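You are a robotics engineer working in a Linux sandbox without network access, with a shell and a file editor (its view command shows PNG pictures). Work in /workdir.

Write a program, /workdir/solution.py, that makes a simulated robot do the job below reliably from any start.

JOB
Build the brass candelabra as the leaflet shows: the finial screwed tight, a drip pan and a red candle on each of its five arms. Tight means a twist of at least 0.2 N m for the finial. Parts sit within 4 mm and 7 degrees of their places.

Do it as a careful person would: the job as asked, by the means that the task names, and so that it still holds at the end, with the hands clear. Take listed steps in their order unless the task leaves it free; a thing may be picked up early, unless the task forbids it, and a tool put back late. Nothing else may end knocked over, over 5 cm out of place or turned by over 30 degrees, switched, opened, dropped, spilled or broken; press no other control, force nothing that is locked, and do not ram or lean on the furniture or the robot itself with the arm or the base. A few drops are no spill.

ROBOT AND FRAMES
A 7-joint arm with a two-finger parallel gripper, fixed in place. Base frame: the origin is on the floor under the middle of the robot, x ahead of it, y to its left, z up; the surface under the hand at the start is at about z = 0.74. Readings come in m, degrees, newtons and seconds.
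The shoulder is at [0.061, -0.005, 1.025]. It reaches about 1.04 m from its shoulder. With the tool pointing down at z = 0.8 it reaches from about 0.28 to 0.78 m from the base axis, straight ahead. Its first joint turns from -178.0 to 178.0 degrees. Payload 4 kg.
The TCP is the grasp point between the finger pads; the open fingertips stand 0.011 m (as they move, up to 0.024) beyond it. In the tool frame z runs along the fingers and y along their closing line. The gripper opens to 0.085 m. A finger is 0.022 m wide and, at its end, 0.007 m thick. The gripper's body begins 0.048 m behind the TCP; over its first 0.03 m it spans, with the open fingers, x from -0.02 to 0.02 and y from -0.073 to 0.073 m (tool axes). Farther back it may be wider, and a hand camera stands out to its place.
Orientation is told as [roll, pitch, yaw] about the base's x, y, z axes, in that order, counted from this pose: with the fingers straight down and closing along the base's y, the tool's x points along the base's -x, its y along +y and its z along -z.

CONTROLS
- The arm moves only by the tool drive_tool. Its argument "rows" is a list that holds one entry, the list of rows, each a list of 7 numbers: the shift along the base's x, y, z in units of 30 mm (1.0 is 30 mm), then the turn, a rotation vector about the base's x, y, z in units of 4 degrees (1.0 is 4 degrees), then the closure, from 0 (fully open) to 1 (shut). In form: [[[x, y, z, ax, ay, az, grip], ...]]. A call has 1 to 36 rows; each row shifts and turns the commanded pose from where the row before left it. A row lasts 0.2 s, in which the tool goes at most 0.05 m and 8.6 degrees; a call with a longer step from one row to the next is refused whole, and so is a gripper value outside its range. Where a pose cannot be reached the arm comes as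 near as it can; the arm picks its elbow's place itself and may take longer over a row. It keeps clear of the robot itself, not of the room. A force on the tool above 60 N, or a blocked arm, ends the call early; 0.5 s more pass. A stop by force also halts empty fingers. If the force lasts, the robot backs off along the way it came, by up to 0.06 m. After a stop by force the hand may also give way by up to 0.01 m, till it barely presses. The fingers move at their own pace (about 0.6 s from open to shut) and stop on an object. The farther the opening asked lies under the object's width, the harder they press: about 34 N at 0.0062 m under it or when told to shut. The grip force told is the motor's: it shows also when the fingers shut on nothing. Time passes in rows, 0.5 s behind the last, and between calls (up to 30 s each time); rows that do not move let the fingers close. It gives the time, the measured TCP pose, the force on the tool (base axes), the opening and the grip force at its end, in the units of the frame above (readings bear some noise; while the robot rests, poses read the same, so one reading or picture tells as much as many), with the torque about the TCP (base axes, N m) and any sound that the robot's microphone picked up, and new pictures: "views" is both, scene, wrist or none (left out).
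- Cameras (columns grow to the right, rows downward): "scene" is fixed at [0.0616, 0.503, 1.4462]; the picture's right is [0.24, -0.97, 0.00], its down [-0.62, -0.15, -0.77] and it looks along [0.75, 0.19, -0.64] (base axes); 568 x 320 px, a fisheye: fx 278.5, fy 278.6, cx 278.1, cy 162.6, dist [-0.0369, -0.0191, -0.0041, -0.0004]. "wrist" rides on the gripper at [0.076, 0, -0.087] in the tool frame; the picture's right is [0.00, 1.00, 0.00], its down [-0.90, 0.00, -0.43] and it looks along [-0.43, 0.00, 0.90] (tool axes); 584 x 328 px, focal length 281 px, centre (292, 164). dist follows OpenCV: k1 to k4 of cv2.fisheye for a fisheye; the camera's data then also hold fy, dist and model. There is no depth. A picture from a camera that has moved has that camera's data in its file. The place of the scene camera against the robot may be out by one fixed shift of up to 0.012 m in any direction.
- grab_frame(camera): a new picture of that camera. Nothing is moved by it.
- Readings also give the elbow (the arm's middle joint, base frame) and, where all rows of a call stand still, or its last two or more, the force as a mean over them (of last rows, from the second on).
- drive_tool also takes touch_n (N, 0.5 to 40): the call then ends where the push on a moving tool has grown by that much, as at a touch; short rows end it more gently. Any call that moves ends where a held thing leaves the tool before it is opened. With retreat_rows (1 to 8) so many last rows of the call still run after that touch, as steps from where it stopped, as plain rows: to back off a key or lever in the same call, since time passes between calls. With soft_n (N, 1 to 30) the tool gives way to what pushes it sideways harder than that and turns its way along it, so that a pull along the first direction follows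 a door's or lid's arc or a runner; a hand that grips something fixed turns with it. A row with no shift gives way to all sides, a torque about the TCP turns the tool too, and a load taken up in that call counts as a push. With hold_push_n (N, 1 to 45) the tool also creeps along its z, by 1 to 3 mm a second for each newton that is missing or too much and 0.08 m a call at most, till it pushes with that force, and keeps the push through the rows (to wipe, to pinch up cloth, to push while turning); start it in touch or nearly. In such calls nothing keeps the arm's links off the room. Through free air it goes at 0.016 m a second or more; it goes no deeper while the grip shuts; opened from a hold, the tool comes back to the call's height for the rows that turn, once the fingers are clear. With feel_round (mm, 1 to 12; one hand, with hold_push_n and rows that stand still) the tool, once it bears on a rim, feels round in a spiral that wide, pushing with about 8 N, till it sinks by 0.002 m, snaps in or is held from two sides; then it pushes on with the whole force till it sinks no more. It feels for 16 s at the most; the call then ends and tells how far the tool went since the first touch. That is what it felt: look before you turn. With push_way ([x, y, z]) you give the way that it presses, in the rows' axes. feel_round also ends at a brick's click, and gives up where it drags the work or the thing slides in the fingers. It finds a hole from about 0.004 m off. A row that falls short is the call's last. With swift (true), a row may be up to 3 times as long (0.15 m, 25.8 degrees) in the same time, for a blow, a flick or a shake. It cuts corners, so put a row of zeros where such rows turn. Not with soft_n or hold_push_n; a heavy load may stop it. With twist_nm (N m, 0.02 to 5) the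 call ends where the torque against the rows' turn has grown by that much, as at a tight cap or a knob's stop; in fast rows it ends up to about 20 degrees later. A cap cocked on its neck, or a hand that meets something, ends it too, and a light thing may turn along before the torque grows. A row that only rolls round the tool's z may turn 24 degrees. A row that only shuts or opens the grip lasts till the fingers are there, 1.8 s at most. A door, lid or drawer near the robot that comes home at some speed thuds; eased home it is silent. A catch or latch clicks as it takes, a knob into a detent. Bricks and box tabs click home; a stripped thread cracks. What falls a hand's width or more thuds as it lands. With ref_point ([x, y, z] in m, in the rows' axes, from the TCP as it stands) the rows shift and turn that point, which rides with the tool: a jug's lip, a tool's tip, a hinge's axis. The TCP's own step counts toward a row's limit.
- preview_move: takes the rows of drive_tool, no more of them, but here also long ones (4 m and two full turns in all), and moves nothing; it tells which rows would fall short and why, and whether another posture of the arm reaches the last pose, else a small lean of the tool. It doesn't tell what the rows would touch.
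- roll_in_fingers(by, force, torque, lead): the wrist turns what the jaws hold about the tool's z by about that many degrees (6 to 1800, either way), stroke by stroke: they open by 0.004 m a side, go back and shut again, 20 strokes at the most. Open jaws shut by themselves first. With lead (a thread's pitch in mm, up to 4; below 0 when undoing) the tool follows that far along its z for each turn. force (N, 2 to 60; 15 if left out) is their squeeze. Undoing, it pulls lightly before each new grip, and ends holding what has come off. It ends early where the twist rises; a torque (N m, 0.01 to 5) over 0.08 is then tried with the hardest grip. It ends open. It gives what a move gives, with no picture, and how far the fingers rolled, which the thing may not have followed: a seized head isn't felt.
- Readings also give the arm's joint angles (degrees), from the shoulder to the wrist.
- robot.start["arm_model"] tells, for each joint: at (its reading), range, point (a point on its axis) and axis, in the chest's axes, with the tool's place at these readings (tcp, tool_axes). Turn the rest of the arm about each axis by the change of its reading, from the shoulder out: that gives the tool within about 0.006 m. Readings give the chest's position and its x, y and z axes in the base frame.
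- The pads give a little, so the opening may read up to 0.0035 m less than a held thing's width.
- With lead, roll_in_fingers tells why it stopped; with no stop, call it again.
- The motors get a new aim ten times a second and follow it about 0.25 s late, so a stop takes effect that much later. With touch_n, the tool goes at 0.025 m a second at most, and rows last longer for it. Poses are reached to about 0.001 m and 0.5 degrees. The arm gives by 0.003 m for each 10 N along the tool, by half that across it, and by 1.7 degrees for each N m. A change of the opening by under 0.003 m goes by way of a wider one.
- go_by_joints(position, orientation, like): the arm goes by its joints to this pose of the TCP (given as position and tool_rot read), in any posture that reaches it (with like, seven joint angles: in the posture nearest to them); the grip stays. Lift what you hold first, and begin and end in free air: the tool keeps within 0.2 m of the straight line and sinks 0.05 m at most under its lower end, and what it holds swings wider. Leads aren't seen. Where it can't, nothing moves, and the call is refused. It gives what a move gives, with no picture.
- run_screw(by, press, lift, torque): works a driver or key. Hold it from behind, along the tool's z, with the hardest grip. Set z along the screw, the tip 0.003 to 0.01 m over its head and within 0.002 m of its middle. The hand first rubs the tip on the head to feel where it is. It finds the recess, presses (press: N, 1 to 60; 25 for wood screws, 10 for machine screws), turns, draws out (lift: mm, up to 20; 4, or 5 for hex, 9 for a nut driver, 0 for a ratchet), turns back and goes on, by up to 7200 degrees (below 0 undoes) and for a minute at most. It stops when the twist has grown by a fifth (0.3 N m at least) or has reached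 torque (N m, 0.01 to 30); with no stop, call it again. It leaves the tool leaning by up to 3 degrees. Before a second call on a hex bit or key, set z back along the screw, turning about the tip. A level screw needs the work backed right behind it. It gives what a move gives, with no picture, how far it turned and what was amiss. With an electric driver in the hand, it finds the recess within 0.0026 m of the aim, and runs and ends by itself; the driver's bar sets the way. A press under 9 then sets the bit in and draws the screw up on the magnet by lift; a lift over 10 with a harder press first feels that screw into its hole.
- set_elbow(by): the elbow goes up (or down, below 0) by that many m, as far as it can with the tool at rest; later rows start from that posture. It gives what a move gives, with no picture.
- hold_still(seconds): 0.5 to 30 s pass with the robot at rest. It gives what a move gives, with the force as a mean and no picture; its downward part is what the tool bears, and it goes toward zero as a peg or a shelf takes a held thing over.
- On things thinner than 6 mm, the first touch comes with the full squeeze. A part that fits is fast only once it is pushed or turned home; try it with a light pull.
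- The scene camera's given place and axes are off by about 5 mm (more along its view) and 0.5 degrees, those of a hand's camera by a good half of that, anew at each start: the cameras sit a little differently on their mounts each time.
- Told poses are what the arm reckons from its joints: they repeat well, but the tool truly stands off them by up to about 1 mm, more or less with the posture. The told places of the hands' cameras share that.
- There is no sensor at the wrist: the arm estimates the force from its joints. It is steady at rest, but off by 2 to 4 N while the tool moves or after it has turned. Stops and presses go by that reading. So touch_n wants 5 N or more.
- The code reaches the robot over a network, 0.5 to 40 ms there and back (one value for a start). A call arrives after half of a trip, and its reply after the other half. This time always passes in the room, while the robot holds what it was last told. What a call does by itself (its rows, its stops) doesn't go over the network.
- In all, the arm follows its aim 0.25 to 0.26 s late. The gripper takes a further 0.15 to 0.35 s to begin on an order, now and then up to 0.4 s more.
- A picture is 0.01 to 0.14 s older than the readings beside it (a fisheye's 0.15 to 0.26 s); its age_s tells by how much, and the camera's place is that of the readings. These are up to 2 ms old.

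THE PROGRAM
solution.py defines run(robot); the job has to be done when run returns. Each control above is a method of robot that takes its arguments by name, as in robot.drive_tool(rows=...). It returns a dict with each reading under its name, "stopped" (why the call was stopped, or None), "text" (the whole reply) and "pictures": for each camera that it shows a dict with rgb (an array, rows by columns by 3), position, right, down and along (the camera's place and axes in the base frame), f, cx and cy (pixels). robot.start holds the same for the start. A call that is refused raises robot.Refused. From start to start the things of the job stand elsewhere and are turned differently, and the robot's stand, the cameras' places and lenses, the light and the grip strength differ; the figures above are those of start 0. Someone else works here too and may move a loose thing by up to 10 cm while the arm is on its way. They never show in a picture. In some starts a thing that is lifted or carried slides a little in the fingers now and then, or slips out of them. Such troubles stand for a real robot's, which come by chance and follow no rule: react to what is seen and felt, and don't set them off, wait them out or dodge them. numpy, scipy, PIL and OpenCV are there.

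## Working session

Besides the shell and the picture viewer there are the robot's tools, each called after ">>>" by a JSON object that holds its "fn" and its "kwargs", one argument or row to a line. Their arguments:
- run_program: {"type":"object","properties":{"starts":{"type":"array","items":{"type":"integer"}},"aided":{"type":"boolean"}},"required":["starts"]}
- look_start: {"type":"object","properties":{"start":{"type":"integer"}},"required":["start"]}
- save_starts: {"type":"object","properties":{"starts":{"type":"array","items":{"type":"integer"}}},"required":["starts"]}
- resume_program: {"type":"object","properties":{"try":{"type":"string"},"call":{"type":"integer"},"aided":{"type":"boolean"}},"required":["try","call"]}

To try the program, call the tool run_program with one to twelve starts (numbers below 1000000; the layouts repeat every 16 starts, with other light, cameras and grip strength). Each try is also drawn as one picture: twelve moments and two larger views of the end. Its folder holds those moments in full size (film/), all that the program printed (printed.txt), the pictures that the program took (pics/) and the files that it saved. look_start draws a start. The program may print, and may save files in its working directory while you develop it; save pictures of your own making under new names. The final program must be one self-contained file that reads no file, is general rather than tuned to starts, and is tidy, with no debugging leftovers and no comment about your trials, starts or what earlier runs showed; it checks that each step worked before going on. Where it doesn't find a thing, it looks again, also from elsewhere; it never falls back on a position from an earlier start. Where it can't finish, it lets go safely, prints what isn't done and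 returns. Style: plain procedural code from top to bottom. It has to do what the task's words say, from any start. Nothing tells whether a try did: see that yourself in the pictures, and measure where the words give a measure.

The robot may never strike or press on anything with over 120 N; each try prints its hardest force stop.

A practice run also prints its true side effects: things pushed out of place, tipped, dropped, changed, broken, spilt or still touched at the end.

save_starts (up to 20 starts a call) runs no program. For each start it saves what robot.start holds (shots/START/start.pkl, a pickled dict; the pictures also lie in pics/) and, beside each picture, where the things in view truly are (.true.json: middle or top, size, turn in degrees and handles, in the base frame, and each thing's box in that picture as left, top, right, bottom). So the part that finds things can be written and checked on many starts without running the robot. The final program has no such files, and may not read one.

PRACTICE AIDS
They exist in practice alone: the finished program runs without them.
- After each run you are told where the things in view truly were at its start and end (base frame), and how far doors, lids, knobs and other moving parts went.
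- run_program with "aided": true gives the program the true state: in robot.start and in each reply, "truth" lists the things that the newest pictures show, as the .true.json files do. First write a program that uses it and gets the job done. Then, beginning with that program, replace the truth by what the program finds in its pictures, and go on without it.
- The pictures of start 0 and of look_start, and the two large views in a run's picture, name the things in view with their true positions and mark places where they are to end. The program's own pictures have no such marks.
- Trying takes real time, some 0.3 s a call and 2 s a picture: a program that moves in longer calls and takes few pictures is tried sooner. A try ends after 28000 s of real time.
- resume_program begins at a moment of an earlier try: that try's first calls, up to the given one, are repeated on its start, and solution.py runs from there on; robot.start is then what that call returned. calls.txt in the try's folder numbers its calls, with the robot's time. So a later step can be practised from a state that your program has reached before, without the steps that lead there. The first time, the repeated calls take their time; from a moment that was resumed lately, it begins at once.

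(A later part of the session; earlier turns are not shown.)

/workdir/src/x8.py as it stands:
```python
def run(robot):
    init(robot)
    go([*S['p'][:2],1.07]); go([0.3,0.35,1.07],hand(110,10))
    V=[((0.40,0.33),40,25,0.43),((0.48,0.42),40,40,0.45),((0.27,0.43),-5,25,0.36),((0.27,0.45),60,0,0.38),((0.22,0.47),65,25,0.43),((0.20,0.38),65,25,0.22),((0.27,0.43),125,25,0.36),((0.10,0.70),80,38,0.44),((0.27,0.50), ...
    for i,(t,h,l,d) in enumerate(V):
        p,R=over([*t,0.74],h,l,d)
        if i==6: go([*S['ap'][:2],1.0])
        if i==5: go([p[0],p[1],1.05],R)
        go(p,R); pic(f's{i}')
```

>>> {"fn": "run_program", "kwargs": {
  "starts": [0,1,2,3,4,5,6,7],
  "aided": true
}}

```text
start 0: the program ran to its end; ended at 27 s after 22 calls; force stops 0; side effects: none; picture: runs/010_start0/film.png
truly, at the start (base frame, m): candelabra foot middle [0.303, 0.576, 0.837], turned -55.0 degrees; thick baluster middle [0.188, 0.428, 0.767], turned -45.0 degrees; five socket hub middle [0.134, 0.475, 0.751], turned -66.0 degrees; hub cover middle [0.232, 0.335, 0.745], turned -24.0 degrees; slim baluster middle [0.275, 0.446, 0.762], turned -39.0 degrees; candelabra arm middle [0.054, 0.802, 0.791], turned 46.0 degrees; drip pan middle [0.401, 0.487, 0.745], turned -68.0 degrees; dinner candle middle [0.489, 0.453, 0.803], turned -36.0 degrees; candelabra arm middle [0.088, 0.769, 0.791], turned 46.0 degrees; drip pan middle [0.455, 0.367, 0.745], turned -60.0 degrees; dinner candle middle [0.528, 0.426, 0.803], turned -36.0 degrees; candelabra arm middle [0.122, 0.737, 0.791], turned 46.0 degrees; drip pan middle [0.539, 0.275, 0.745], turned -63.0 degrees; dinner candle middle [0.566, 0.398, 0.803], turned -36.0 degrees; candelabra arm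 middle [0.155, 0.704, 0.791], turned 46.0 degrees; drip pan middle [0.31, 0.288, 0.745], turned -46.0 degrees
truly, at the end (base frame, m): candelabra foot middle [0.303, 0.576, 0.837], turned -55.0 degrees; thick baluster middle [0.188, 0.428, 0.767], turned -45.0 degrees; five socket hub middle [0.134, 0.475, 0.751], turned -66.0 degrees; hub cover middle [0.232, 0.335, 0.745], turned -24.0 degrees; slim baluster middle [0.275, 0.446, 0.762], turned -39.0 degrees; candelabra arm middle [0.054, 0.802, 0.791], turned 46.0 degrees; drip pan middle [0.401, 0.487, 0.745], turned -68.0 degrees; dinner candle middle [0.489, 0.453, 0.803], turned -36.0 degrees; candelabra arm middle [0.088, 0.769, 0.791], turned 46.0 degrees; drip pan middle [0.455, 0.367, 0.745], turned -60.0 degrees; dinner candle middle [0.528, 0.426, 0.803], turned -36.0 degrees; candelabra arm middle [0.122, 0.737, 0.791], turned 46.0 degrees; drip pan middle [0.539, 0.275, 0.745], turned -63.0 degrees; dinner candle middle [0.566, 0.398, 0.803], turned -36.0 degrees; candelabra arm middle [0.155, 0.704, 0.791], turned 46.0 degrees; drip pan middle [0.31, 0.288, 0.745], turned -46.0 degrees
s0 t 5.7 p [0.3778, 0.3109, 1.0595] err [-0.3 -0.7  0.4] rot [0.0, 24.9, -139.9] F [-2.0, 0.5, -0.1] w 0.0851 gf 0.1 stop None
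      >> joints allow a turn about the tool's z of: [160.0, -180.0]
      q [33.0, 3.0, -13.6, 106.6, 4.6, 45.8, -8.8]
s1 t 6.9 p [0.3916, 0.3463, 1.0602] err [-0.1  0.4  0. ] rot [0.1, 40.2, -140.1] F [0.6, 0.5, -0.3] w 0.0851 gf 0.0 stop None
      >> joints allow a turn about the tool's z of: [150.0, -200.0]
      q [35.9, 1.1, -14.8, 117.2, 19.0, 23.1, -25.7]
s2 t 9.3 p [0.241, 0.4318, 0.9891] err [ 0.1 -0.7  0. ] rot [0.0, 25.0, 174.8] F [0.3, -0.2, 0.4] w 0.0851 gf 0.0 stop None
      >> joints allow a turn about the tool's z of: [80.0, -300.0]
      q [82.1, 23.3, -1.7, 93.6, 28.4, 65.5, -101.4]
s3 t 11.7 p [0.3142, 0.5261, 0.9971] err [0.5 0.4 1. ] rot [-0.2, 0.0, -119.9] F [-0.2, 0.3, 0.5] w 0.0851 gf 0.0 stop None
      >> joints allow a turn about the tool's z of: [180.0, -210.0]
      q [54.6, 42.1, -21.7, 56.3, 14.3, 83.8, -12.4]
s4 t 13.0 p [0.2088, 0.4434, 1.0593] err [ 0.9 -0.6  0.2] rot [0.2, 24.9, -115.3] F [-1.3, 1.3, 0.4] w 0.0851 gf 0.0 stop None
      >> joints allow a turn about the tool's z of: [160.0, -240.0]
      q [49.6, 7.2, -27.4, 102.7, 11.3, 46.9, -17.4]
s5 t 16.9 p [0.1871, 0.3528, 0.8495] err [-0.1  0.3  0.4] rot [0.1, 24.9, -115.2] F [-1.2, 1.7, 0.4] w 0.0851 gf 0.0 stop None
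      >> joints allow a turn about the tool's z of: [240.0, -10.0]
      q [84.5, 18.5, 14.4, 140.9, 23.4, -4.0, -30.7]
s6 t 20.9 p [0.2873, 0.4064, 0.9886] err [ 0.6  0.3 -0.5] rot [-0.2, 24.9, -54.9] F [0.1, 0.5, -0.7] w 0.0851 gf 0.0 stop None
      >> joints allow a turn about the tool's z of: [290.0, -160.0]
      q [39.8, 21.1, -6.5, 97.3, -25.9, 59.7, 92.2]
s7 t 25.1 p [0.0829, 0.6003, 1.0542] err [ 0.6  0.6 -0. ] rot [0.2, 37.9, -99.9] F [1.2, 0.8, -0.2] w 0.0851 gf 0.2 stop None
      >> joints allow a turn about the tool's z of: [0.0, -230.0]
      q [95.8, 17.3, 5.9, 96.7, 10.3, 29.1, -18.1]
s8 t 27.0 p [0.2143, 0.4026, 1.0081] err [ 0.4 -0.3  0.1] rot [-0.5, 42.2, -120.1] F [-0.1, 1.9, -1.7] w 0.0851 gf 0.2 stop None
      >> joints allow a turn about the tool's z of: [110.0, -250.0]
      q [101.2, -1.9, 24.3, 133.2, 57.4, 13.6, -68.9]

start 1: the program ran to its end; ended at 25 s after 22 calls; force stops 0; side effects: none; picture: runs/010_start1/film.png
truly, at the start (base frame, m): candelabra foot middle [0.325, 0.555, 0.837], turned -36.0 degrees; thick baluster middle [0.205, 0.505, 0.767], turned -56.0 degrees; five socket hub middle [0.141, 0.447, 0.751], turned -17.0 degrees; hub cover middle [0.221, 0.359, 0.745], turned -77.0 degrees; slim baluster middle [0.283, 0.435, 0.762], turned -72.0 degrees; candelabra arm middle [0.063, 0.811, 0.791], turned 47.0 degrees; drip pan middle [0.351, 0.395, 0.745], turned -30.0 degrees; dinner candle middle [0.493, 0.451, 0.803], turned -42.0 degrees; candelabra arm middle [0.097, 0.779, 0.791], turned 47.0 degrees; drip pan middle [0.485, 0.34, 0.745], turned -34.0 degrees; dinner candle middle [0.528, 0.42, 0.803], turned -42.0 degrees; candelabra arm middle [0.132, 0.747, 0.791], turned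 47.0 degrees; drip pan middle [0.561, 0.245, 0.745], turned -51.0 degrees; dinner candle middle [0.563, 0.389, 0.803], turned -42.0 degrees; candelabra arm middle [0.167, 0.716, 0.791], turned 47.0 degrees; drip pan middle [0.316, 0.304, 0.745], turned -65.0 degrees
truly, at the end (base frame, m): candelabra foot middle [0.325, 0.555, 0.837], turned -36.0 degrees; thick baluster middle [0.205, 0.505, 0.767], turned -56.0 degrees; five socket hub middle [0.141, 0.447, 0.751], turned -17.0 degrees; hub cover middle [0.221, 0.359, 0.745], turned -77.0 degrees; slim baluster middle [0.283, 0.435, 0.762], turned -72.0 degrees; candelabra arm middle [0.063, 0.811, 0.791], turned 47.0 degrees; drip pan middle [0.351, 0.395, 0.745], turned -30.0 degrees; dinner candle middle [0.493, 0.451, 0.803], turned -42.0 degrees; candelabra arm middle [0.097, 0.779, 0.791], turned 47.0 degrees; drip pan middle [0.485, 0.34, 0.745], turned -34.0 degrees; dinner candle middle [0.528, 0.42, 0.803], turned -42.0 degrees; candelabra arm middle [0.132, 0.747, 0.791], turned 47.0 degrees; drip pan middle [0.561, 0.245, 0.745], turned -51.0 degrees; dinner candle middle [0.563, 0.389, 0.803], turned -42.0 degrees; candelabra arm middle [0.167, 0.716, 0.791], turned 47.0 degrees; drip pan middle [0.316, 0.304, 0.745], turned -65.0 degrees
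s0 t 5.8 p [0.3783, 0.3123, 1.0593] err [0.2 0.7 0.2] rot [-0.2, 25.0, -140.4] F [2.3, -1.2, 0.2] w 0.0852 gf 0.1 stop None
      >> joints allow a turn about the tool's z of: [170.0, -180.0]
      q [51.3, 2.5, 5.6, 107.1, 3.0, 45.6, -7.7]
s1 t 6.8 p [0.3919, 0.3461, 1.0608] err [0.2 0.2 0.6] rot [0.0, 40.0, -139.8] F [1.7, -0.5, -0.2] w 0.0852 gf 0.0 stop None
      >> joints allow a turn about the tool's z of: [150.0, -200.0]
      q [53.7, 0.6, 3.6, 117.5, 16.4, 23.2, -22.8]
s2 t 9.1 p [0.2408, 0.4319, 0.9887] err [-0.1 -0.6 -0.4] rot [-0.2, 25.2, 175.0] F [0.7, -2.5, 1.1] w 0.0852 gf 0.1 stop None
      >> joints allow a turn about the tool's z of: [30.0, -300.0]
      q [91.6, 23.1, 11.6, 94.3, 23.2, 63.0, -96.6]
s3 t 11.6 p [0.314, 0.5256, 0.9962] err [ 0.3 -0.1  0.1] rot [-0.1, 0.2, -120.1] F [1.7, -3.0, 1.7] w 0.0852 gf 0.1 stop None
      >> joints allow a turn about the tool's z of: [190.0, -200.0]
      q [59.3, 40.7, -10.4, 57.1, 6.7, 82.5, -8.1]
s4 t 13.1 p [0.2083, 0.4442, 1.0591] err [0.4 0.2 0. ] rot [0.2, 25.0, -115.2] F [1.8, -1.2, 0.3] w 0.0852 gf 0.1 stop None
      >> joints allow a turn about the tool's z of: [160.0, -240.0]
      q [60.9, 6.4, -14.7, 103.1, 8.5, 46.4, -14.9]
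s5 t 15.8 p [0.1874, 0.353, 0.8488] err [ 0.2  0.5 -0.3] rot [0.0, 24.9, -115.2] F [1.8, -1.0, -0.8] w 0.0852 gf 0.1 stop None
      >> joints allow a turn about the tool's z of: [240.0, -90.0]
      q [85.5, 18.7, 15.9, 141.0, 30.1, -4.4, -37.3]
s6 t 19.8 p [0.287, 0.4065, 0.9892] err [0.3 0.4 0.1] rot [-0.2, 24.8, -55.0] F [1.8, -0.2, 0.4] w 0.0852 gf 0.1 stop None
      >> joints allow a turn about the tool's z of: [290.0, -160.0]
      q [38.8, 21.1, -8.0, 97.2, -25.1, 59.6, 91.3]
s7 t 22.9 p [0.0826, 0.6002, 1.0546] err [0.3 0.5 0.4] rot [0.0, 38.0, -100.0] F [1.5, -0.3, -0.5] w 0.0852 gf 0.0 stop None
      >> joints allow a turn about the tool's z of: [0.0, -230.0]
      q [98.2, 17.2, 9.1, 97.0, 7.8, 28.7, -16.0]
s8 t 24.8 p [0.2138, 0.4023, 1.0078] err [-0.1 -0.6 -0.2] rot [-0.2, 41.9, -120.2] F [2.1, -0.1, -0.6] w 0.0852 gf 0.2 stop None
      >> joints allow a turn about the tool's z of: [100.0, -250.0]
      q [105.8, -2.0, 28.3, 133.0, 57.2, 14.6, -69.0]

start 2: the program ran to its end; ended at 29 s after 22 calls; force stops 0; side effects: none; picture: runs/010_start2/film.png
truly, at the start (base frame, m): candelabra foot middle [0.343, 0.552, 0.837], turned -40.0 degrees; thick baluster middle [0.189, 0.527, 0.767], turned -12.0 degrees; five socket hub middle [0.112, 0.46, 0.751], turned -45.0 degrees; hub cover middle [0.252, 0.369, 0.745], turned -30.0 degrees; slim baluster middle [0.247, 0.461, 0.762], turned -75.0 degrees; candelabra arm middle [0.048, 0.808, 0.791], turned 45.0 degrees; drip pan middle [0.419, 0.383, 0.745], turned -37.0 degrees; dinner candle middle [0.487, 0.461, 0.803], turned -45.0 degrees; candelabra arm middle [0.081, 0.775, 0.791], turned 45.0 degrees; drip pan middle [0.497, 0.343, 0.745], turned -53.0 degrees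; dinner candle middle [0.52, 0.428, 0.803], turned -45.0 degrees; candelabra arm middle [0.114, 0.742, 0.791], turned 45.0 degrees; drip pan middle [0.563, 0.266, 0.745], turned -21.0 degrees; dinner candle middle [0.554, 0.395, 0.803], turned -45.0 degrees; candelabra arm middle [0.148, 0.708, 0.791], turned 45.0 degrees; drip pan middle [0.341, 0.234, 0.745], turned -73.0 degrees
truly, at the end (base frame, m): candelabra foot middle [0.343, 0.552, 0.837], turned -40.0 degrees; thick baluster middle [0.189, 0.527, 0.767], turned -12.0 degrees; five socket hub middle [0.112, 0.46, 0.751], turned -45.0 degrees; hub cover middle [0.252, 0.369, 0.745], turned -30.0 degrees; slim baluster middle [0.247, 0.461, 0.762], turned -75.0 degrees; candelabra arm middle [0.048, 0.808, 0.791], turned 45.0 degrees; drip pan middle [0.419, 0.383, 0.745], turned -37.0 degrees; dinner candle middle [0.487, 0.461, 0.803], turned -45.0 degrees; candelabra arm middle [0.081, 0.775, 0.791], turned 45.0 degrees; drip pan middle [0.497, 0.343, 0.745], turned -53.0 degrees; dinner candle middle [0.52, 0.428, 0.803], turned -45.0 degrees; candelabra arm middle [0.114, 0.742, 0.791], turned 45.0 degrees; drip pan middle [0.563, 0.266, 0.745], turned -21.0 degrees; dinner candle middle [0.554, 0.395, 0.803], turned -45.0 degrees; candelabra arm middle [0.148, 0.708, 0.791], turned 45.0 degrees; drip pan middle [0.341, 0.234, 0.745], turned -73.0 degrees
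s0 t 5.9 p [0.3775, 0.3115, 1.0589] err [-0.6 -0.1 -0.2] rot [-0.3, 25.0, -140.0] F [3.8, 1.5, 7.5] w 0.0853 gf 0.0 stop None
      >> joints allow a turn about the tool's z of: [160.0, -240.0]
      q [12.8, 4.1, -35.0, 106.3, 7.1, 45.7, -11.0]
s1 t 6.9 p [0.3918, 0.3456, 1.06] err [ 0.1 -0.3 -0.2] rot [0.1, 39.8, -140.1] F [4.0, 2.9, 8.8] w 0.0853 gf 0.1 stop None
      >> joints allow a turn about the tool's z of: [150.0, -250.0]
      q [16.2, 2.1, -34.9, 116.4, 20.3, 23.9, -26.5]
s2 t 10.0 p [0.2409, 0.4323, 0.9895] err [-0.  -0.2  0.4] rot [0.3, 25.0, 175.3] F [3.4, 1.5, 8.2] w 0.0853 gf 0.1 stop None
      >> joints allow a turn about the tool's z of: [80.0, -310.0]
      q [68.7, 25.1, -21.3, 92.7, 36.4, 69.9, -107.9]
s3 t 12.3 p [0.3141, 0.5257, 0.9977] err [0.4 0.  1.6] rot [0.0, -0.2, -119.8] F [1.3, 1.0, 6.4] w 0.0853 gf 0.0 stop None
      >> joints allow a turn about the tool's z of: [170.0, -210.0]
      q [48.2, 45.5, -39.0, 55.4, 26.6, 86.9, -19.2]
s4 t 14.5 p [0.208, 0.4452, 1.0587] err [ 0.1  1.2 -0.4] rot [0.0, 24.8, -115.1] F [2.8, 1.9, 7.9] w 0.0853 gf 0.0 stop None
      >> joints allow a turn about the tool's z of: [160.0, -240.0]
      q [30.2, 10.8, -51.4, 102.0, 19.4, 48.4, -24.4]
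s5 t 18.3 p [0.1871, 0.3531, 0.8485] err [-0.1  0.6 -0.6] rot [0.0, 24.7, -115.0] F [3.2, 3.2, 6.8] w 0.0853 gf 0.1 stop None
      >> joints allow a turn about the tool's z of: [240.0, -30.0]
      q [91.6, 19.3, 23.6, 141.1, 55.1, -6.3, -61.8]
s6 t 23.0 p [0.2867, 0.4061, 0.9888] err [-0.   0.  -0.3] rot [0.1, 25.0, -55.0] F [1.4, 1.0, 5.1] w 0.0853 gf 0.0 stop None
      >> joints allow a turn about the tool's z of: [280.0, -160.0]
      q [16.1, 26.1, -41.1, 96.9, -8.3, 55.0, 76.3]
s7 t 26.2 p [0.0824, 0.5999, 1.0534] err [ 0.1  0.2 -0.8] rot [0.1, 38.2, -100.1] F [3.0, 3.4, 7.8] w 0.0853 gf 0.1 stop None
      >> joints allow a turn about the tool's z of: [0.0, -230.0]
      q [96.2, 17.3, 6.2, 97.1, 10.6, 28.6, -18.7]
s8 t 29.3 p [0.2136, 0.4043, 1.0076] err [-0.3  1.4 -0.4] rot [-0.1, 42.1, -120.0] F [4.1, 2.4, 7.9] w 0.0853 gf 0.1 stop None
      >> joints allow a turn about the tool's z of: [100.0, -240.0]
      q [91.2, -1.2, 13.8, 132.6, 57.3, 14.0, -69.4]

start 3: the program ran to its end; ended at 29 s after 22 calls; force stops 0; side effects: none; picture: runs/010_start3/film.png
truly, at the start (base frame, m): candelabra foot middle [0.327, 0.544, 0.837], turned -53.0 degrees; thick baluster middle [0.193, 0.575, 0.767], turned -47.0 degrees; five socket hub middle [0.127, 0.451, 0.751], turned -84.0 degrees; hub cover middle [0.227, 0.392, 0.745], turned -63.0 degrees; slim baluster middle [0.35, 0.365, 0.762], turned -27.0 degrees; candelabra arm middle [0.043, 0.793, 0.791], turned 44.0 degrees; drip pan middle [0.429, 0.376, 0.745], turned -48.0 degrees; dinner candle middle [0.487, 0.46, 0.803], turned -41.0 degrees; candelabra arm middle [0.076, 0.759, 0.791], turned 44.0 degrees; drip pan middle [0.49, 0.31, 0.745], turned -45.0 degrees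; dinner candle middle [0.522, 0.429, 0.803], turned -41.0 degrees; candelabra arm middle [0.109, 0.726, 0.791], turned 44.0 degrees; drip pan middle [0.564, 0.24, 0.745], turned -32.0 degrees; dinner candle middle [0.558, 0.399, 0.803], turned -41.0 degrees; candelabra arm middle [0.142, 0.692, 0.791], turned 44.0 degrees; drip pan middle [0.36, 0.279, 0.745], turned -60.0 degrees
truly, at the end (base frame, m): candelabra foot middle [0.327, 0.544, 0.837], turned -53.0 degrees; thick baluster middle [0.193, 0.575, 0.767], turned -47.0 degrees; five socket hub middle [0.127, 0.451, 0.751], turned -84.0 degrees; hub cover middle [0.227, 0.392, 0.745], turned -63.0 degrees; slim baluster middle [0.35, 0.365, 0.762], turned -27.0 degrees; candelabra arm middle [0.043, 0.793, 0.791], turned 44.0 degrees; drip pan middle [0.429, 0.376, 0.745], turned -48.0 degrees; dinner candle middle [0.487, 0.46, 0.803], turned -41.0 degrees; candelabra arm middle [0.076, 0.759, 0.791], turned 44.0 degrees; drip pan middle [0.49, 0.31, 0.745], turned -45.0 degrees; dinner candle middle [0.522, 0.429, 0.803], turned -41.0 degrees; candelabra arm middle [0.109, 0.726, 0.791], turned 44.0 degrees; drip pan middle [0.564, 0.24, 0.745], turned -32.0 degrees; dinner candle middle [0.558, 0.399, 0.803], turned -41.0 degrees; candelabra arm middle [0.142, 0.692, 0.791], turned 44.0 degrees; drip pan middle [0.36, 0.279, 0.745], turned -60.0 degrees
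s0 t 5.8 p [0.3783, 0.3118, 1.0598] err [0.2 0.2 0.7] rot [-0.4, 24.9, -140.2] F [5.6, 6.7, 0.8] w 0.0852 gf 0.0 stop None
      >> joints allow a turn about the tool's z of: [160.0, -180.0]
      q [42.6, 2.7, -3.3, 106.8, 3.3, 45.8, -7.8]
s1 t 6.8 p [0.3917, 0.3456, 1.0603] err [-0.  -0.3  0.1] rot [0.3, 39.7, -140.0] F [7.6, 5.9, -1.5] w 0.0852 gf 0.1 stop None
      >> joints allow a turn about the tool's z of: [150.0, -200.0]
      q [45.4, 1.0, -5.2, 116.9, 17.8, 24.0, -24.6]
s2 t 9.1 p [0.2407, 0.4329, 0.9888] err [-0.2  0.4 -0.3] rot [0.3, 25.0, 174.8] F [3.7, 7.5, 0.9] w 0.0852 gf 0.1 stop None
      >> joints allow a turn about the tool's z of: [60.0, -300.0]
      q [86.2, 23.5, 4.0, 93.2, 26.1, 65.0, -99.3]
s3 t 11.5 p [0.3144, 0.5246, 0.9958] err [ 0.7 -1.1 -0.3] rot [-0.2, 0.0, -120.1] F [3.4, 3.6, 0.5] w 0.0852 gf 0.0 stop None
      >> joints allow a turn about the tool's z of: [180.0, -210.0]
      q [56.4, 41.4, -16.8, 56.9, 10.9, 83.1, -10.6]
s4 t 13.1 p [0.2082, 0.4438, 1.0591] err [ 0.3 -0.2  0. ] rot [0.3, 25.1, -115.0] F [4.8, 5.0, -0.5] w 0.0852 gf 0.2 stop None
      >> joints allow a turn about the tool's z of: [160.0, -240.0]
      q [54.6, 6.7, -21.9, 103.0, 10.2, 46.5, -16.3]
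s5 t 16.8 p [0.1872, 0.3541, 0.8493] err [0.  1.6 0.2] rot [0.0, 25.1, -115.3] F [5.0, 4.8, -1.2] w 0.0852 gf 0.1 stop None
      >> joints allow a turn about the tool's z of: [240.0, -90.0]
      q [87.2, 18.8, 17.8, 141.0, 34.6, -4.9, -41.9]
s6 t 20.9 p [0.2876, 0.4055, 0.9887] err [ 0.9 -0.6 -0.4] rot [0.1, 25.2, -55.1] F [3.4, 2.4, -0.2] w 0.0852 gf 0.1 stop None
      >> joints allow a turn about the tool's z of: [290.0, -160.0]
      q [38.2, 21.0, -8.3, 97.7, -25.5, 59.0, 91.8]
s7 t 26.0 p [0.0835, 0.5998, 1.0538] err [ 1.2  0.1 -0.4] rot [-0.1, 38.0, -100.0] F [4.6, 5.8, -1.3] w 0.0852 gf 0.1 stop None
      >> joints allow a turn about the tool's z of: [0.0, -230.0]
      q [92.1, 17.3, 1.3, 97.0, 13.0, 28.9, -20.2]
s8 t 28.9 p [0.2139, 0.4032, 1.008] err [-0.   0.3 -0. ] rot [-0.2, 42.1, -120.0] F [7.0, 5.9, -1.4] w 0.0852 gf 0.0 stop None
      >> joints allow a turn about the tool's z of: [100.0, -240.0]
      q [89.6, -1.3, 12.6, 132.7, 56.2, 13.8, -68.1]

start 4: the program ran to its end; ended at 25 s after 22 calls; force stops 0; side effects: none; picture: runs/010_start4/film.png
truly, at the start (base frame, m): candelabra foot middle [0.321, 0.572, 0.837], turned -57.0 degrees; thick baluster middle [0.207, 0.508, 0.767], turned -47.0 degrees; five socket hub middle [0.152, 0.459, 0.751], turned -53.0 degrees; hub cover middle [0.225, 0.347, 0.745], turned -12.0 degrees; slim baluster middle [0.296, 0.372, 0.762], turned -40.0 degrees; candelabra arm middle [0.076, 0.812, 0.791], turned 50.0 degrees; drip pan middle [0.371, 0.412, 0.745], turned -47.0 degrees; dinner candle middle [0.497, 0.447, 0.803], turned -48.0 degrees; candelabra arm middle [0.112, 0.782, 0.791], turned 50.0 degrees; drip pan middle [0.481, 0.324, 0.745], turned -23.0 degrees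; dinner candle middle [0.528, 0.411, 0.803], turned -48.0 degrees; candelabra arm middle [0.148, 0.751, 0.791], turned 50.0 degrees; drip pan middle [0.555, 0.219, 0.745], turned -38.0 degrees; dinner candle middle [0.559, 0.376, 0.803], turned -48.0 degrees; candelabra arm middle [0.183, 0.721, 0.791], turned 50.0 degrees; drip pan middle [0.352, 0.256, 0.745], turned -66.0 degrees
truly, at the end (base frame, m): candelabra foot middle [0.321, 0.572, 0.837], turned -57.0 degrees; thick baluster middle [0.207, 0.508, 0.767], turned -47.0 degrees; five socket hub middle [0.152, 0.459, 0.751], turned -53.0 degrees; hub cover middle [0.225, 0.347, 0.745], turned -12.0 degrees; slim baluster middle [0.296, 0.372, 0.762], turned -40.0 degrees; candelabra arm middle [0.076, 0.812, 0.791], turned 50.0 degrees; drip pan middle [0.371, 0.412, 0.745], turned -47.0 degrees; dinner candle middle [0.497, 0.447, 0.803], turned -48.0 degrees; candelabra arm middle [0.112, 0.782, 0.791], turned 50.0 degrees; drip pan middle [0.481, 0.324, 0.745], turned -23.0 degrees; dinner candle middle [0.528, 0.411, 0.803], turned -48.0 degrees; candelabra arm middle [0.148, 0.751, 0.791], turned 50.0 degrees; drip pan middle [0.555, 0.219, 0.745], turned -38.0 degrees; dinner candle middle [0.559, 0.376, 0.803], turned -48.0 degrees; candelabra arm middle [0.183, 0.721, 0.791], turned 50.0 degrees; drip pan middle [0.352, 0.256, 0.745], turned -66.0 degrees
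s0 t 5.8 p [0.3781, 0.3112, 1.0596] err [ 0.  -0.4  0.5] rot [-0.1, 25.1, -140.0] F [2.0, 4.7, 0.5] w 0.0852 gf 0.2 stop None
      >> joints allow a turn about the tool's z of: [160.0, -190.0]
      q [29.0, 3.1, -17.7, 106.6, 5.0, 45.6, -9.2]
s1 t 7.0 p [0.3917, 0.3451, 1.0606] err [-0.  -0.8  0.4] rot [0.1, 39.9, -140.1] F [2.7, 4.1, 1.1] w 0.0852 gf 0.0 stop None
      >> joints allow a turn about the tool's z of: [150.0, -200.0]
      q [31.9, 1.2, -18.7, 116.7, 18.2, 23.8, -24.8]
s2 t 9.4 p [0.2408, 0.4327, 0.9881] err [-0.1  0.2 -1. ] rot [0.2, 24.9, 175.2] F [2.1, 3.9, 0.4] w 0.0852 gf 0.0 stop None
      >> joints allow a turn about the tool's z of: [80.0, -300.0]
      q [78.7, 23.7, -6.5, 93.2, 30.3, 66.4, -102.7]
s3 t 11.8 p [0.3141, 0.5257, 0.996] err [ 0.4  0.  -0.1] rot [0.0, 0.0, -119.9] F [1.2, 2.9, 0.9] w 0.0852 gf 0.1 stop None
      >> joints allow a turn about the tool's z of: [180.0, -210.0]
      q [52.9, 42.7, -25.9, 56.5, 17.3, 84.1, -14.2]
s4 t 13.3 p [0.208, 0.4439, 1.0594] err [ 0.1 -0.1  0.3] rot [0.1, 25.0, -115.0] F [2.5, 5.6, 0.6] w 0.0852 gf 0.0 stop None
      >> joints allow a turn about the tool's z of: [160.0, -240.0]
      q [45.2, 7.6, -32.5, 102.7, 12.5, 46.9, -18.2]
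s5 t 16.4 p [0.1867, 0.3521, 0.8482] err [-0.5 -0.4 -0.9] rot [0.0, 24.9, -115.0] F [2.7, 3.6, 0.6] w 0.0852 gf 0.1 stop None
      >> joints allow a turn about the tool's z of: [240.0, -70.0]
      q [87.6, 18.9, 18.6, 141.3, 38.3, -5.3, -45.2]
s6 t 20.6 p [0.2877, 0.4057, 0.9886] err [ 1.  -0.4 -0.5] rot [-0.1, 25.0, -54.9] F [1.4, 2.6, -0.1] w 0.0852 gf 0.1 stop None
      >> joints allow a turn about the tool's z of: [290.0, -160.0]
      q [33.3, 21.7, -15.4, 97.2, -22.2, 58.3, 89.0]
s7 t 23.2 p [0.0828, 0.5997, 1.0536] err [ 0.5  0.  -0.6] rot [0.0, 38.0, -99.8] F [3.2, 4.4, 0.4] w 0.0852 gf 0.0 stop None
      >> joints allow a turn about the tool's z of: [0.0, -230.0]
      q [97.2, 17.2, 8.1, 97.1, 8.0, 28.5, -15.9]
s8 t 25.4 p [0.2141, 0.4022, 1.0084] err [ 0.2 -0.7  0.4] rot [-0.1, 42.3, -120.0] F [2.2, 4.8, -0.2] w 0.0852 gf 0.0 stop None
      >> joints allow a turn about the tool's z of: [110.0, -240.0]
      q [90.3, -1.5, 13.2, 132.9, 57.2, 13.7, -69.0]

start 5: the program ran to its end; ended at 26 s after 22 calls; force stops 0; side effects: none; picture: runs/010_start5/film.png
truly, at the start (base frame, m): candelabra foot middle [0.323, 0.571, 0.837], turned -44.0 degrees; thick baluster middle [0.178, 0.535, 0.767], turned -52.0 degrees; five socket hub middle [0.122, 0.452, 0.751], turned -41.0 degrees; hub cover middle [0.219, 0.42, 0.745], turned -81.0 degrees; slim baluster middle [0.303, 0.443, 0.762], turned -63.0 degrees; candelabra arm middle [0.059, 0.815, 0.791], turned 45.0 degrees; drip pan middle [0.391, 0.457, 0.745], turned -66.0 degrees; dinner candle middle [0.521, 0.482, 0.803], turned -45.0 degrees; candelabra arm middle [0.092, 0.782, 0.791], turned 45.0 degrees; drip pan middle [0.441, 0.385, 0.745], turned -62.0 degrees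; dinner candle middle [0.554, 0.449, 0.803], turned -45.0 degrees; candelabra arm middle [0.125, 0.748, 0.791], turned 45.0 degrees; drip pan middle [0.539, 0.193, 0.745], turned -12.0 degrees; dinner candle middle [0.587, 0.416, 0.803], turned -45.0 degrees; candelabra arm middle [0.158, 0.715, 0.791], turned 45.0 degrees; drip pan middle [0.331, 0.28, 0.745], turned -83.0 degrees
truly, at the end (base frame, m): candelabra foot middle [0.323, 0.571, 0.837], turned -44.0 degrees; thick baluster middle [0.178, 0.535, 0.767], turned -52.0 degrees; five socket hub middle [0.122, 0.452, 0.751], turned -41.0 degrees; hub cover middle [0.219, 0.42, 0.745], turned -81.0 degrees; slim baluster middle [0.303, 0.443, 0.762], turned -63.0 degrees; candelabra arm middle [0.059, 0.815, 0.791], turned 45.0 degrees; drip pan middle [0.391, 0.457, 0.745], turned -66.0 degrees; dinner candle middle [0.521, 0.482, 0.803], turned -45.0 degrees; candelabra arm middle [0.092, 0.782, 0.791], turned 45.0 degrees; drip pan middle [0.441, 0.385, 0.745], turned -62.0 degrees; dinner candle middle [0.554, 0.449, 0.803], turned -45.0 degrees; candelabra arm middle [0.125, 0.748, 0.791], turned 45.0 degrees; drip pan middle [0.539, 0.193, 0.745], turned -12.0 degrees; dinner candle middle [0.587, 0.416, 0.803], turned -45.0 degrees; candelabra arm middle [0.158, 0.715, 0.791], turned 45.0 degrees; drip pan middle [0.331, 0.28, 0.745], turned -83.0 degrees
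s0 t 6.0 p [0.378, 0.3115, 1.0593] err [-0.1 -0.1  0.2] rot [-0.1, 25.1, -139.9] F [3.4, -2.7, 0.9] w 0.0853 gf 0.1 stop None
      >> joints allow a turn about the tool's z of: [170.0, -180.0]
      q [63.4, 2.1, 18.3, 107.7, 2.0, 45.3, -6.2]
s1 t 7.2 p [0.3919, 0.3458, 1.0605] err [ 0.2 -0.1  0.3] rot [0.3, 39.8, -139.8] F [2.4, -1.9, 1.2] w 0.0853 gf 0.0 stop None
      >> joints allow a turn about the tool's z of: [150.0, -190.0]
      q [65.8, 0.4, 15.6, 117.6, 16.6, 23.5, -23.0]
s2 t 9.5 p [0.2402, 0.4317, 0.988] err [-0.7 -0.8 -1.1] rot [-0.2, 25.0, 174.6] F [5.0, -0.5, 1.2] w 0.0853 gf 0.0 stop None
      >> joints allow a turn about the tool's z of: [0.0, -290.0]
      q [96.1, 23.4, 18.2, 94.4, 20.2, 62.2, -94.2]
s3 t 11.9 p [0.3141, 0.526, 0.9963] err [0.4 0.3 0.2] rot [0.0, 0.1, -120.0] F [5.4, -2.1, 2.0] w 0.0853 gf 0.0 stop None
      >> joints allow a turn about the tool's z of: [190.0, -200.0]
      q [61.9, 40.4, -4.9, 57.1, 3.2, 82.5, -6.0]
s4 t 14.1 p [0.2086, 0.4448, 1.0587] err [ 0.7  0.8 -0.4] rot [0.0, 25.0, -114.9] F [3.5, -2.0, 0.6] w 0.0853 gf 0.0 stop None
      >> joints allow a turn about the tool's z of: [160.0, -190.0]
      q [65.9, 6.2, -8.8, 103.2, 6.7, 46.2, -12.8]
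s5 t 17.1 p [0.1876, 0.3525, 0.8488] err [ 0.4 -0.  -0.3] rot [0.0, 24.9, -114.9] F [4.2, -3.0, 0.2] w 0.0853 gf 0.0 stop None
      >> joints allow a turn about the tool's z of: [240.0, 0.0]
      q [84.8, 18.7, 15.4, 141.1, 30.4, -4.6, -37.0]
s6 t 21.1 p [0.2879, 0.4065, 0.989] err [ 1.2  0.4 -0.1] rot [0.1, 25.0, -55.2] F [2.2, -1.8, 0.4] w 0.0853 gf 0.1 stop None
      >> joints allow a turn about the tool's z of: [290.0, -160.0]
      q [39.4, 20.9, -7.0, 97.5, -25.8, 59.2, 91.8]
s7 t 24.4 p [0.0823, 0.5996, 1.0544] err [-0.  -0.1  0.2] rot [0.1, 37.9, -100.0] F [2.8, -1.9, -0.5] w 0.0853 gf 0.0 stop None
      >> joints allow a turn about the tool's z of: [0.0, -230.0]
      q [96.0, 17.3, 6.1, 96.8, 10.2, 29.1, -18.1]
s8 t 26.4 p [0.2136, 0.4025, 1.0076] err [-0.3 -0.4 -0.4] rot [-0.4, 42.0, -120.3] F [1.7, -3.0, 0.3] w 0.0853 gf 0.1 stop None
      >> joints allow a turn about the tool's z of: [110.0, -250.0]
      q [101.2, -1.8, 24.0, 133.0, 57.1, 14.1, -69.0]

start 6: the program ran to its end; ended at 27 s after 22 calls; force stops 0; side effects: none; picture: runs/010_start6/film.png
truly, at the start (base frame, m): candelabra foot middle [0.317, 0.559, 0.837], turned -39.0 degrees; thick baluster middle [0.164, 0.435, 0.767], turned -18.0 degrees; five socket hub middle [0.101, 0.51, 0.751], turned -40.0 degrees; hub cover middle [0.288, 0.327, 0.745], turned -40.0 degrees; slim baluster middle [0.279, 0.412, 0.762], turned -47.0 degrees; candelabra arm middle [0.093, 0.795, 0.791], turned 52.0 degrees; drip pan middle [0.428, 0.414, 0.745], turned -32.0 degrees; dinner candle middle [0.452, 0.508, 0.803], turned -44.0 degrees; candelabra arm middle [0.13, 0.766, 0.791], turned 52.0 degrees; drip pan middle [0.49, 0.31, 0.745], turned -32.0 degrees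; dinner candle middle [0.486, 0.475, 0.803], turned -44.0 degrees; candelabra arm middle [0.167, 0.737, 0.791], turned 52.0 degrees; drip pan middle [0.559, 0.242, 0.745], turned -48.0 degrees; dinner candle middle [0.52, 0.442, 0.803], turned -44.0 degrees; candelabra arm middle [0.204, 0.708, 0.791], turned 52.0 degrees; drip pan middle [0.333, 0.234, 0.745], turned -18.0 degrees
truly, at the end (base frame, m): candelabra foot middle [0.317, 0.559, 0.837], turned -39.0 degrees; thick baluster middle [0.164, 0.435, 0.767], turned -18.0 degrees; five socket hub middle [0.101, 0.51, 0.751], turned -40.0 degrees; hub cover middle [0.288, 0.327, 0.745], turned -40.0 degrees; slim baluster middle [0.279, 0.412, 0.762], turned -47.0 degrees; candelabra arm middle [0.093, 0.795, 0.791], turned 52.0 degrees; drip pan middle [0.428, 0.414, 0.745], turned -32.0 degrees; dinner candle middle [0.452, 0.508, 0.803], turned -44.0 degrees; candelabra arm middle [0.13, 0.766, 0.791], turned 52.0 degrees; drip pan middle [0.49, 0.31, 0.745], turned -32.0 degrees; dinner candle middle [0.486, 0.475, 0.803], turned -44.0 degrees; candelabra arm middle [0.167, 0.737, 0.791], turned 52.0 degrees; drip pan middle [0.559, 0.242, 0.745], turned -48.0 degrees; dinner candle middle [0.52, 0.442, 0.803], turned -44.0 degrees; candelabra arm middle [0.204, 0.708, 0.791], turned 52.0 degrees; drip pan middle [0.333, 0.234, 0.745], turned -18.0 degrees
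s0 t 5.9 p [0.3775, 0.3118, 1.0598] err [-0.6  0.2  0.7] rot [-0.1, 25.0, -140.0] F [-1.1, -1.4, -0.5] w 0.0852 gf 0.1 stop None
      >> joints allow a turn about the tool's z of: [170.0, -180.0]
      q [48.5, 2.4, 2.6, 107.1, 3.1, 45.6, -7.6]
s1 t 6.8 p [0.3918, 0.3456, 1.0601] err [ 0.1 -0.3 -0.1] rot [0.0, 39.8, -140.1] F [-0.8, -4.1, -0.7] w 0.0852 gf 0.1 stop None
      >> joints allow a turn about the tool's z of: [150.0, -200.0]
      q [50.9, 0.8, 0.6, 117.2, 16.9, 23.6, -23.6]
s2 t 9.8 p [0.2418, 0.432, 0.99] err [ 0.9 -0.5  0.9] rot [0.1, 25.1, 175.0] F [-0.7, -3.4, -2.3] w 0.0852 gf 0.1 stop None
      >> joints allow a turn about the tool's z of: [40.0, -300.0]
      q [90.0, 23.2, 9.5, 93.7, 23.8, 63.8, -96.9]
s3 t 12.9 p [0.3138, 0.5262, 0.9964] err [0.1 0.5 0.3] rot [0.2, 0.1, -120.1] F [0.4, -3.0, -2.3] w 0.0852 gf 0.1 stop None
      >> joints allow a turn about the tool's z of: [190.0, -200.0]
      q [59.0, 41.0, -11.8, 56.7, 8.0, 82.9, -9.0]
s4 t 14.5 p [0.2079, 0.4442, 1.0597] err [0.  0.2 0.6] rot [0.0, 25.3, -115.0] F [1.0, -0.8, -2.5] w 0.0852 gf 0.1 stop None
      >> joints allow a turn about the tool's z of: [160.0, -240.0]
      q [59.1, 6.3, -16.6, 103.3, 8.6, 46.1, -14.8]
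s5 t 17.2 p [0.1871, 0.3533, 0.8498] err [-0.1  0.8  0.7] rot [-0.1, 25.0, -115.0] F [0.6, -0.6, 0.0] w 0.0852 gf 0.1 stop None
      >> joints allow a turn about the tool's z of: [240.0, -100.0]
      q [84.9, 18.5, 15.2, 141.1, 28.2, -4.4, -35.1]
s6 t 21.2 p [0.2864, 0.4058, 0.989] err [-0.3 -0.3 -0.1] rot [0.0, 24.8, -54.9] F [0.2, -1.7, 1.3] w 0.0852 gf 0.1 stop None
      >> joints allow a turn about the tool's z of: [290.0, -160.0]
      q [40.2, 20.8, -6.2, 97.6, -26.0, 59.5, 92.2]
s7 t 25.6 p [0.0815, 0.6005, 1.0539] err [-0.8  0.8 -0.3] rot [-0.2, 38.1, -100.1] F [0.5, -2.2, -0.3] w 0.0852 gf 0.0 stop None
      >> joints allow a turn about the tool's z of: [0.0, -230.0]
      q [96.4, 17.3, 6.7, 97.0, 9.4, 28.5, -17.4]
s8 t 27.5 p [0.2142, 0.4027, 1.0074] err [ 0.3 -0.2 -0.6] rot [-0.1, 42.0, -119.8] F [-0.6, -2.0, 0.1] w 0.0852 gf 0.1 stop None
      >> joints allow a turn about the tool's z of: [110.0, -250.0]
      q [102.9, -1.8, 25.9, 133.1, 57.2, 13.9, -68.7]

start 7: the program ran to its end; ended at 26 s after 22 calls; force stops 0; side effects: none; picture: runs/010_start7/film.png
truly, at the start (base frame, m): candelabra foot middle [0.304, 0.53, 0.837], turned -45.0 degrees; thick baluster middle [0.169, 0.568, 0.767], turned -43.0 degrees; five socket hub middle [0.121, 0.491, 0.751], turned -39.0 degrees; hub cover middle [0.18, 0.394, 0.745], turned -48.0 degrees; slim baluster middle [0.296, 0.345, 0.762], turned -55.0 degrees; candelabra arm middle [0.109, 0.815, 0.791], turned 48.0 degrees; drip pan middle [0.379, 0.42, 0.745], turned -70.0 degrees; dinner candle middle [0.508, 0.49, 0.803], turned -44.0 degrees; candelabra arm middle [0.144, 0.783, 0.791], turned 48.0 degrees; drip pan middle [0.476, 0.336, 0.745], turned -22.0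 degrees; dinner candle middle [0.542, 0.457, 0.803], turned -44.0 degrees; candelabra arm middle [0.178, 0.752, 0.791], turned 48.0 degrees; drip pan middle [0.573, 0.252, 0.745], turned -9.0 degrees; dinner candle middle [0.576, 0.424, 0.803], turned -44.0 degrees; candelabra arm middle [0.213, 0.72, 0.791], turned 48.0 degrees; drip pan middle [0.321, 0.269, 0.745], turned -15.0 degrees
truly, at the end (base frame, m): candelabra foot middle [0.304, 0.53, 0.837], turned -45.0 degrees; thick baluster middle [0.169, 0.568, 0.767], turned -43.0 degrees; five socket hub middle [0.121, 0.491, 0.751], turned -39.0 degrees; hub cover middle [0.18, 0.394, 0.745], turned -48.0 degrees; slim baluster middle [0.296, 0.345, 0.762], turned -55.0 degrees; candelabra arm middle [0.109, 0.815, 0.791], turned 48.0 degrees; drip pan middle [0.379, 0.42, 0.745], turned -70.0 degrees; dinner candle middle [0.508, 0.49, 0.803], turned -44.0 degrees; candelabra arm middle [0.144, 0.783, 0.791], turned 48.0 degrees; drip pan middle [0.476, 0.336, 0.745], turned -22.0 degrees; dinner candle middle [0.542, 0.457, 0.803], turned -44.0 degrees; candelabra arm middle [0.178, 0.752, 0.791], turned 48.0 degrees; drip pan middle [0.573, 0.252, 0.745], turned -9.0 degrees; dinner candle middle [0.576, 0.424, 0.803], turned -44.0 degrees; candelabra arm middle [0.213, 0.72, 0.791], turned 48.0 degrees; drip pan middle [0.321, 0.269, 0.745], turned -15.0 degrees
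s0 t 5.7 p [0.3782, 0.3118, 1.0596] err [0.1 0.2 0.5] rot [-0.2, 24.8, -140.2] F [0.1, -1.8, 0.0] w 0.0853 gf 0.0 stop None
      >> joints allow a turn about the tool's z of: [160.0, -190.0]
      q [20.9, 3.7, -26.6, 106.1, 6.3, 46.0, -10.6]
s1 t 6.7 p [0.3918, 0.3459, 1.0603] err [ 0.1 -0.   0.1] rot [0.3, 39.9, -139.7] F [2.1, -3.4, 0.3] w 0.0853 gf 0.1 stop None
      >> joints allow a turn about the tool's z of: [150.0, -200.0]
      q [23.9, 1.6, -27.0, 116.6, 19.3, 23.8, -25.5]
s2 t 9.1 p [0.241, 0.4322, 0.9888] err [ 0.1 -0.3 -0.3] rot [0.0, 25.0, 175.2] F [1.7, -4.2, 0.8] w 0.0853 gf 0.0 stop None
      >> joints allow a turn about the tool's z of: [80.0, -310.0]
      q [73.5, 24.1, -14.1, 93.3, 33.5, 67.7, -105.4]
s3 t 11.5 p [0.3142, 0.5258, 0.996] err [ 0.5  0.1 -0.1] rot [-0.2, -0.1, -120.2] F [1.8, -3.5, -1.7] w 0.0853 gf 0.0 stop None
      >> joints allow a turn about the tool's z of: [180.0, -210.0]
      q [50.3, 44.0, -32.5, 56.1, 21.9, 85.1, -17.1]
s4 t 12.9 p [0.2079, 0.4443, 1.0587] err [ 0.   0.3 -0.4] rot [0.1, 25.4, -115.2] F [2.2, -1.4, 0.6] w 0.0853 gf 0.1 stop None
      >> joints allow a turn about the tool's z of: [160.0, -240.0]
      q [38.4, 8.4, -40.7, 103.0, 15.2, 46.5, -20.9]
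s5 t 16.2 p [0.1875, 0.3519, 0.8482] err [ 0.3 -0.6 -0.9] rot [-0.1, 25.1, -115.2] F [-0.1, -2.8, 0.1] w 0.0853 gf 0.1 stop None
      >> joints allow a turn about the tool's z of: [240.0, -50.0]
      q [90.7, 19.2, 22.6, 141.5, 47.8, -6.5, -54.6]
s6 t 20.6 p [0.2871, 0.4062, 0.9881] err [ 0.4  0.1 -1. ] rot [-0.2, 25.1, -55.3] F [1.3, -1.2, 0.7] w 0.0853 gf 0.1 stop None
      >> joints allow a turn about the tool's z of: [280.0, -160.0]
      q [22.7, 24.0, -30.7, 96.9, -14.7, 56.2, 81.9]
s7 t 23.4 p [0.0821, 0.6005, 1.0548] err [-0.2  0.8  0.6] rot [0.0, 38.1, -100.1] F [0.2, -0.4, 1.3] w 0.0853 gf 0.1 stop None
      >> joints allow a turn about the tool's z of: [0.0, -230.0]
      q [92.4, 17.3, 1.5, 96.7, 13.4, 29.1, -20.9]
s8 t 25.7 p [0.2139, 0.4026, 1.0079] err [-0.  -0.3 -0.1] rot [-0.1, 42.2, -120.1] F [0.9, -2.4, 0.6] w 0.0853 gf 0.0 stop None
      >> joints allow a turn about the tool's z of: [110.0, -240.0]
      q [87.9, -1.3, 10.8, 132.8, 57.3, 13.8, -69.4]
```

```bash
cd /workdir && ls runs
```

```text
002_start1
003_start0
004_start0
005_start0
006_start0
007_start0
008_start0
009_start0
010_start0
010_start1
010_start2
010_start3
010_start4
010_start5
010_start6
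010_start7
```

```bash
cd /workdir && sed -i "s/go(p,R); show(f's{i}'); joints(); pic/go(p,R); pic/" src/x8.py && cat src/xlib.py src/x8.py > solution.py
```

```text
(no output)
```

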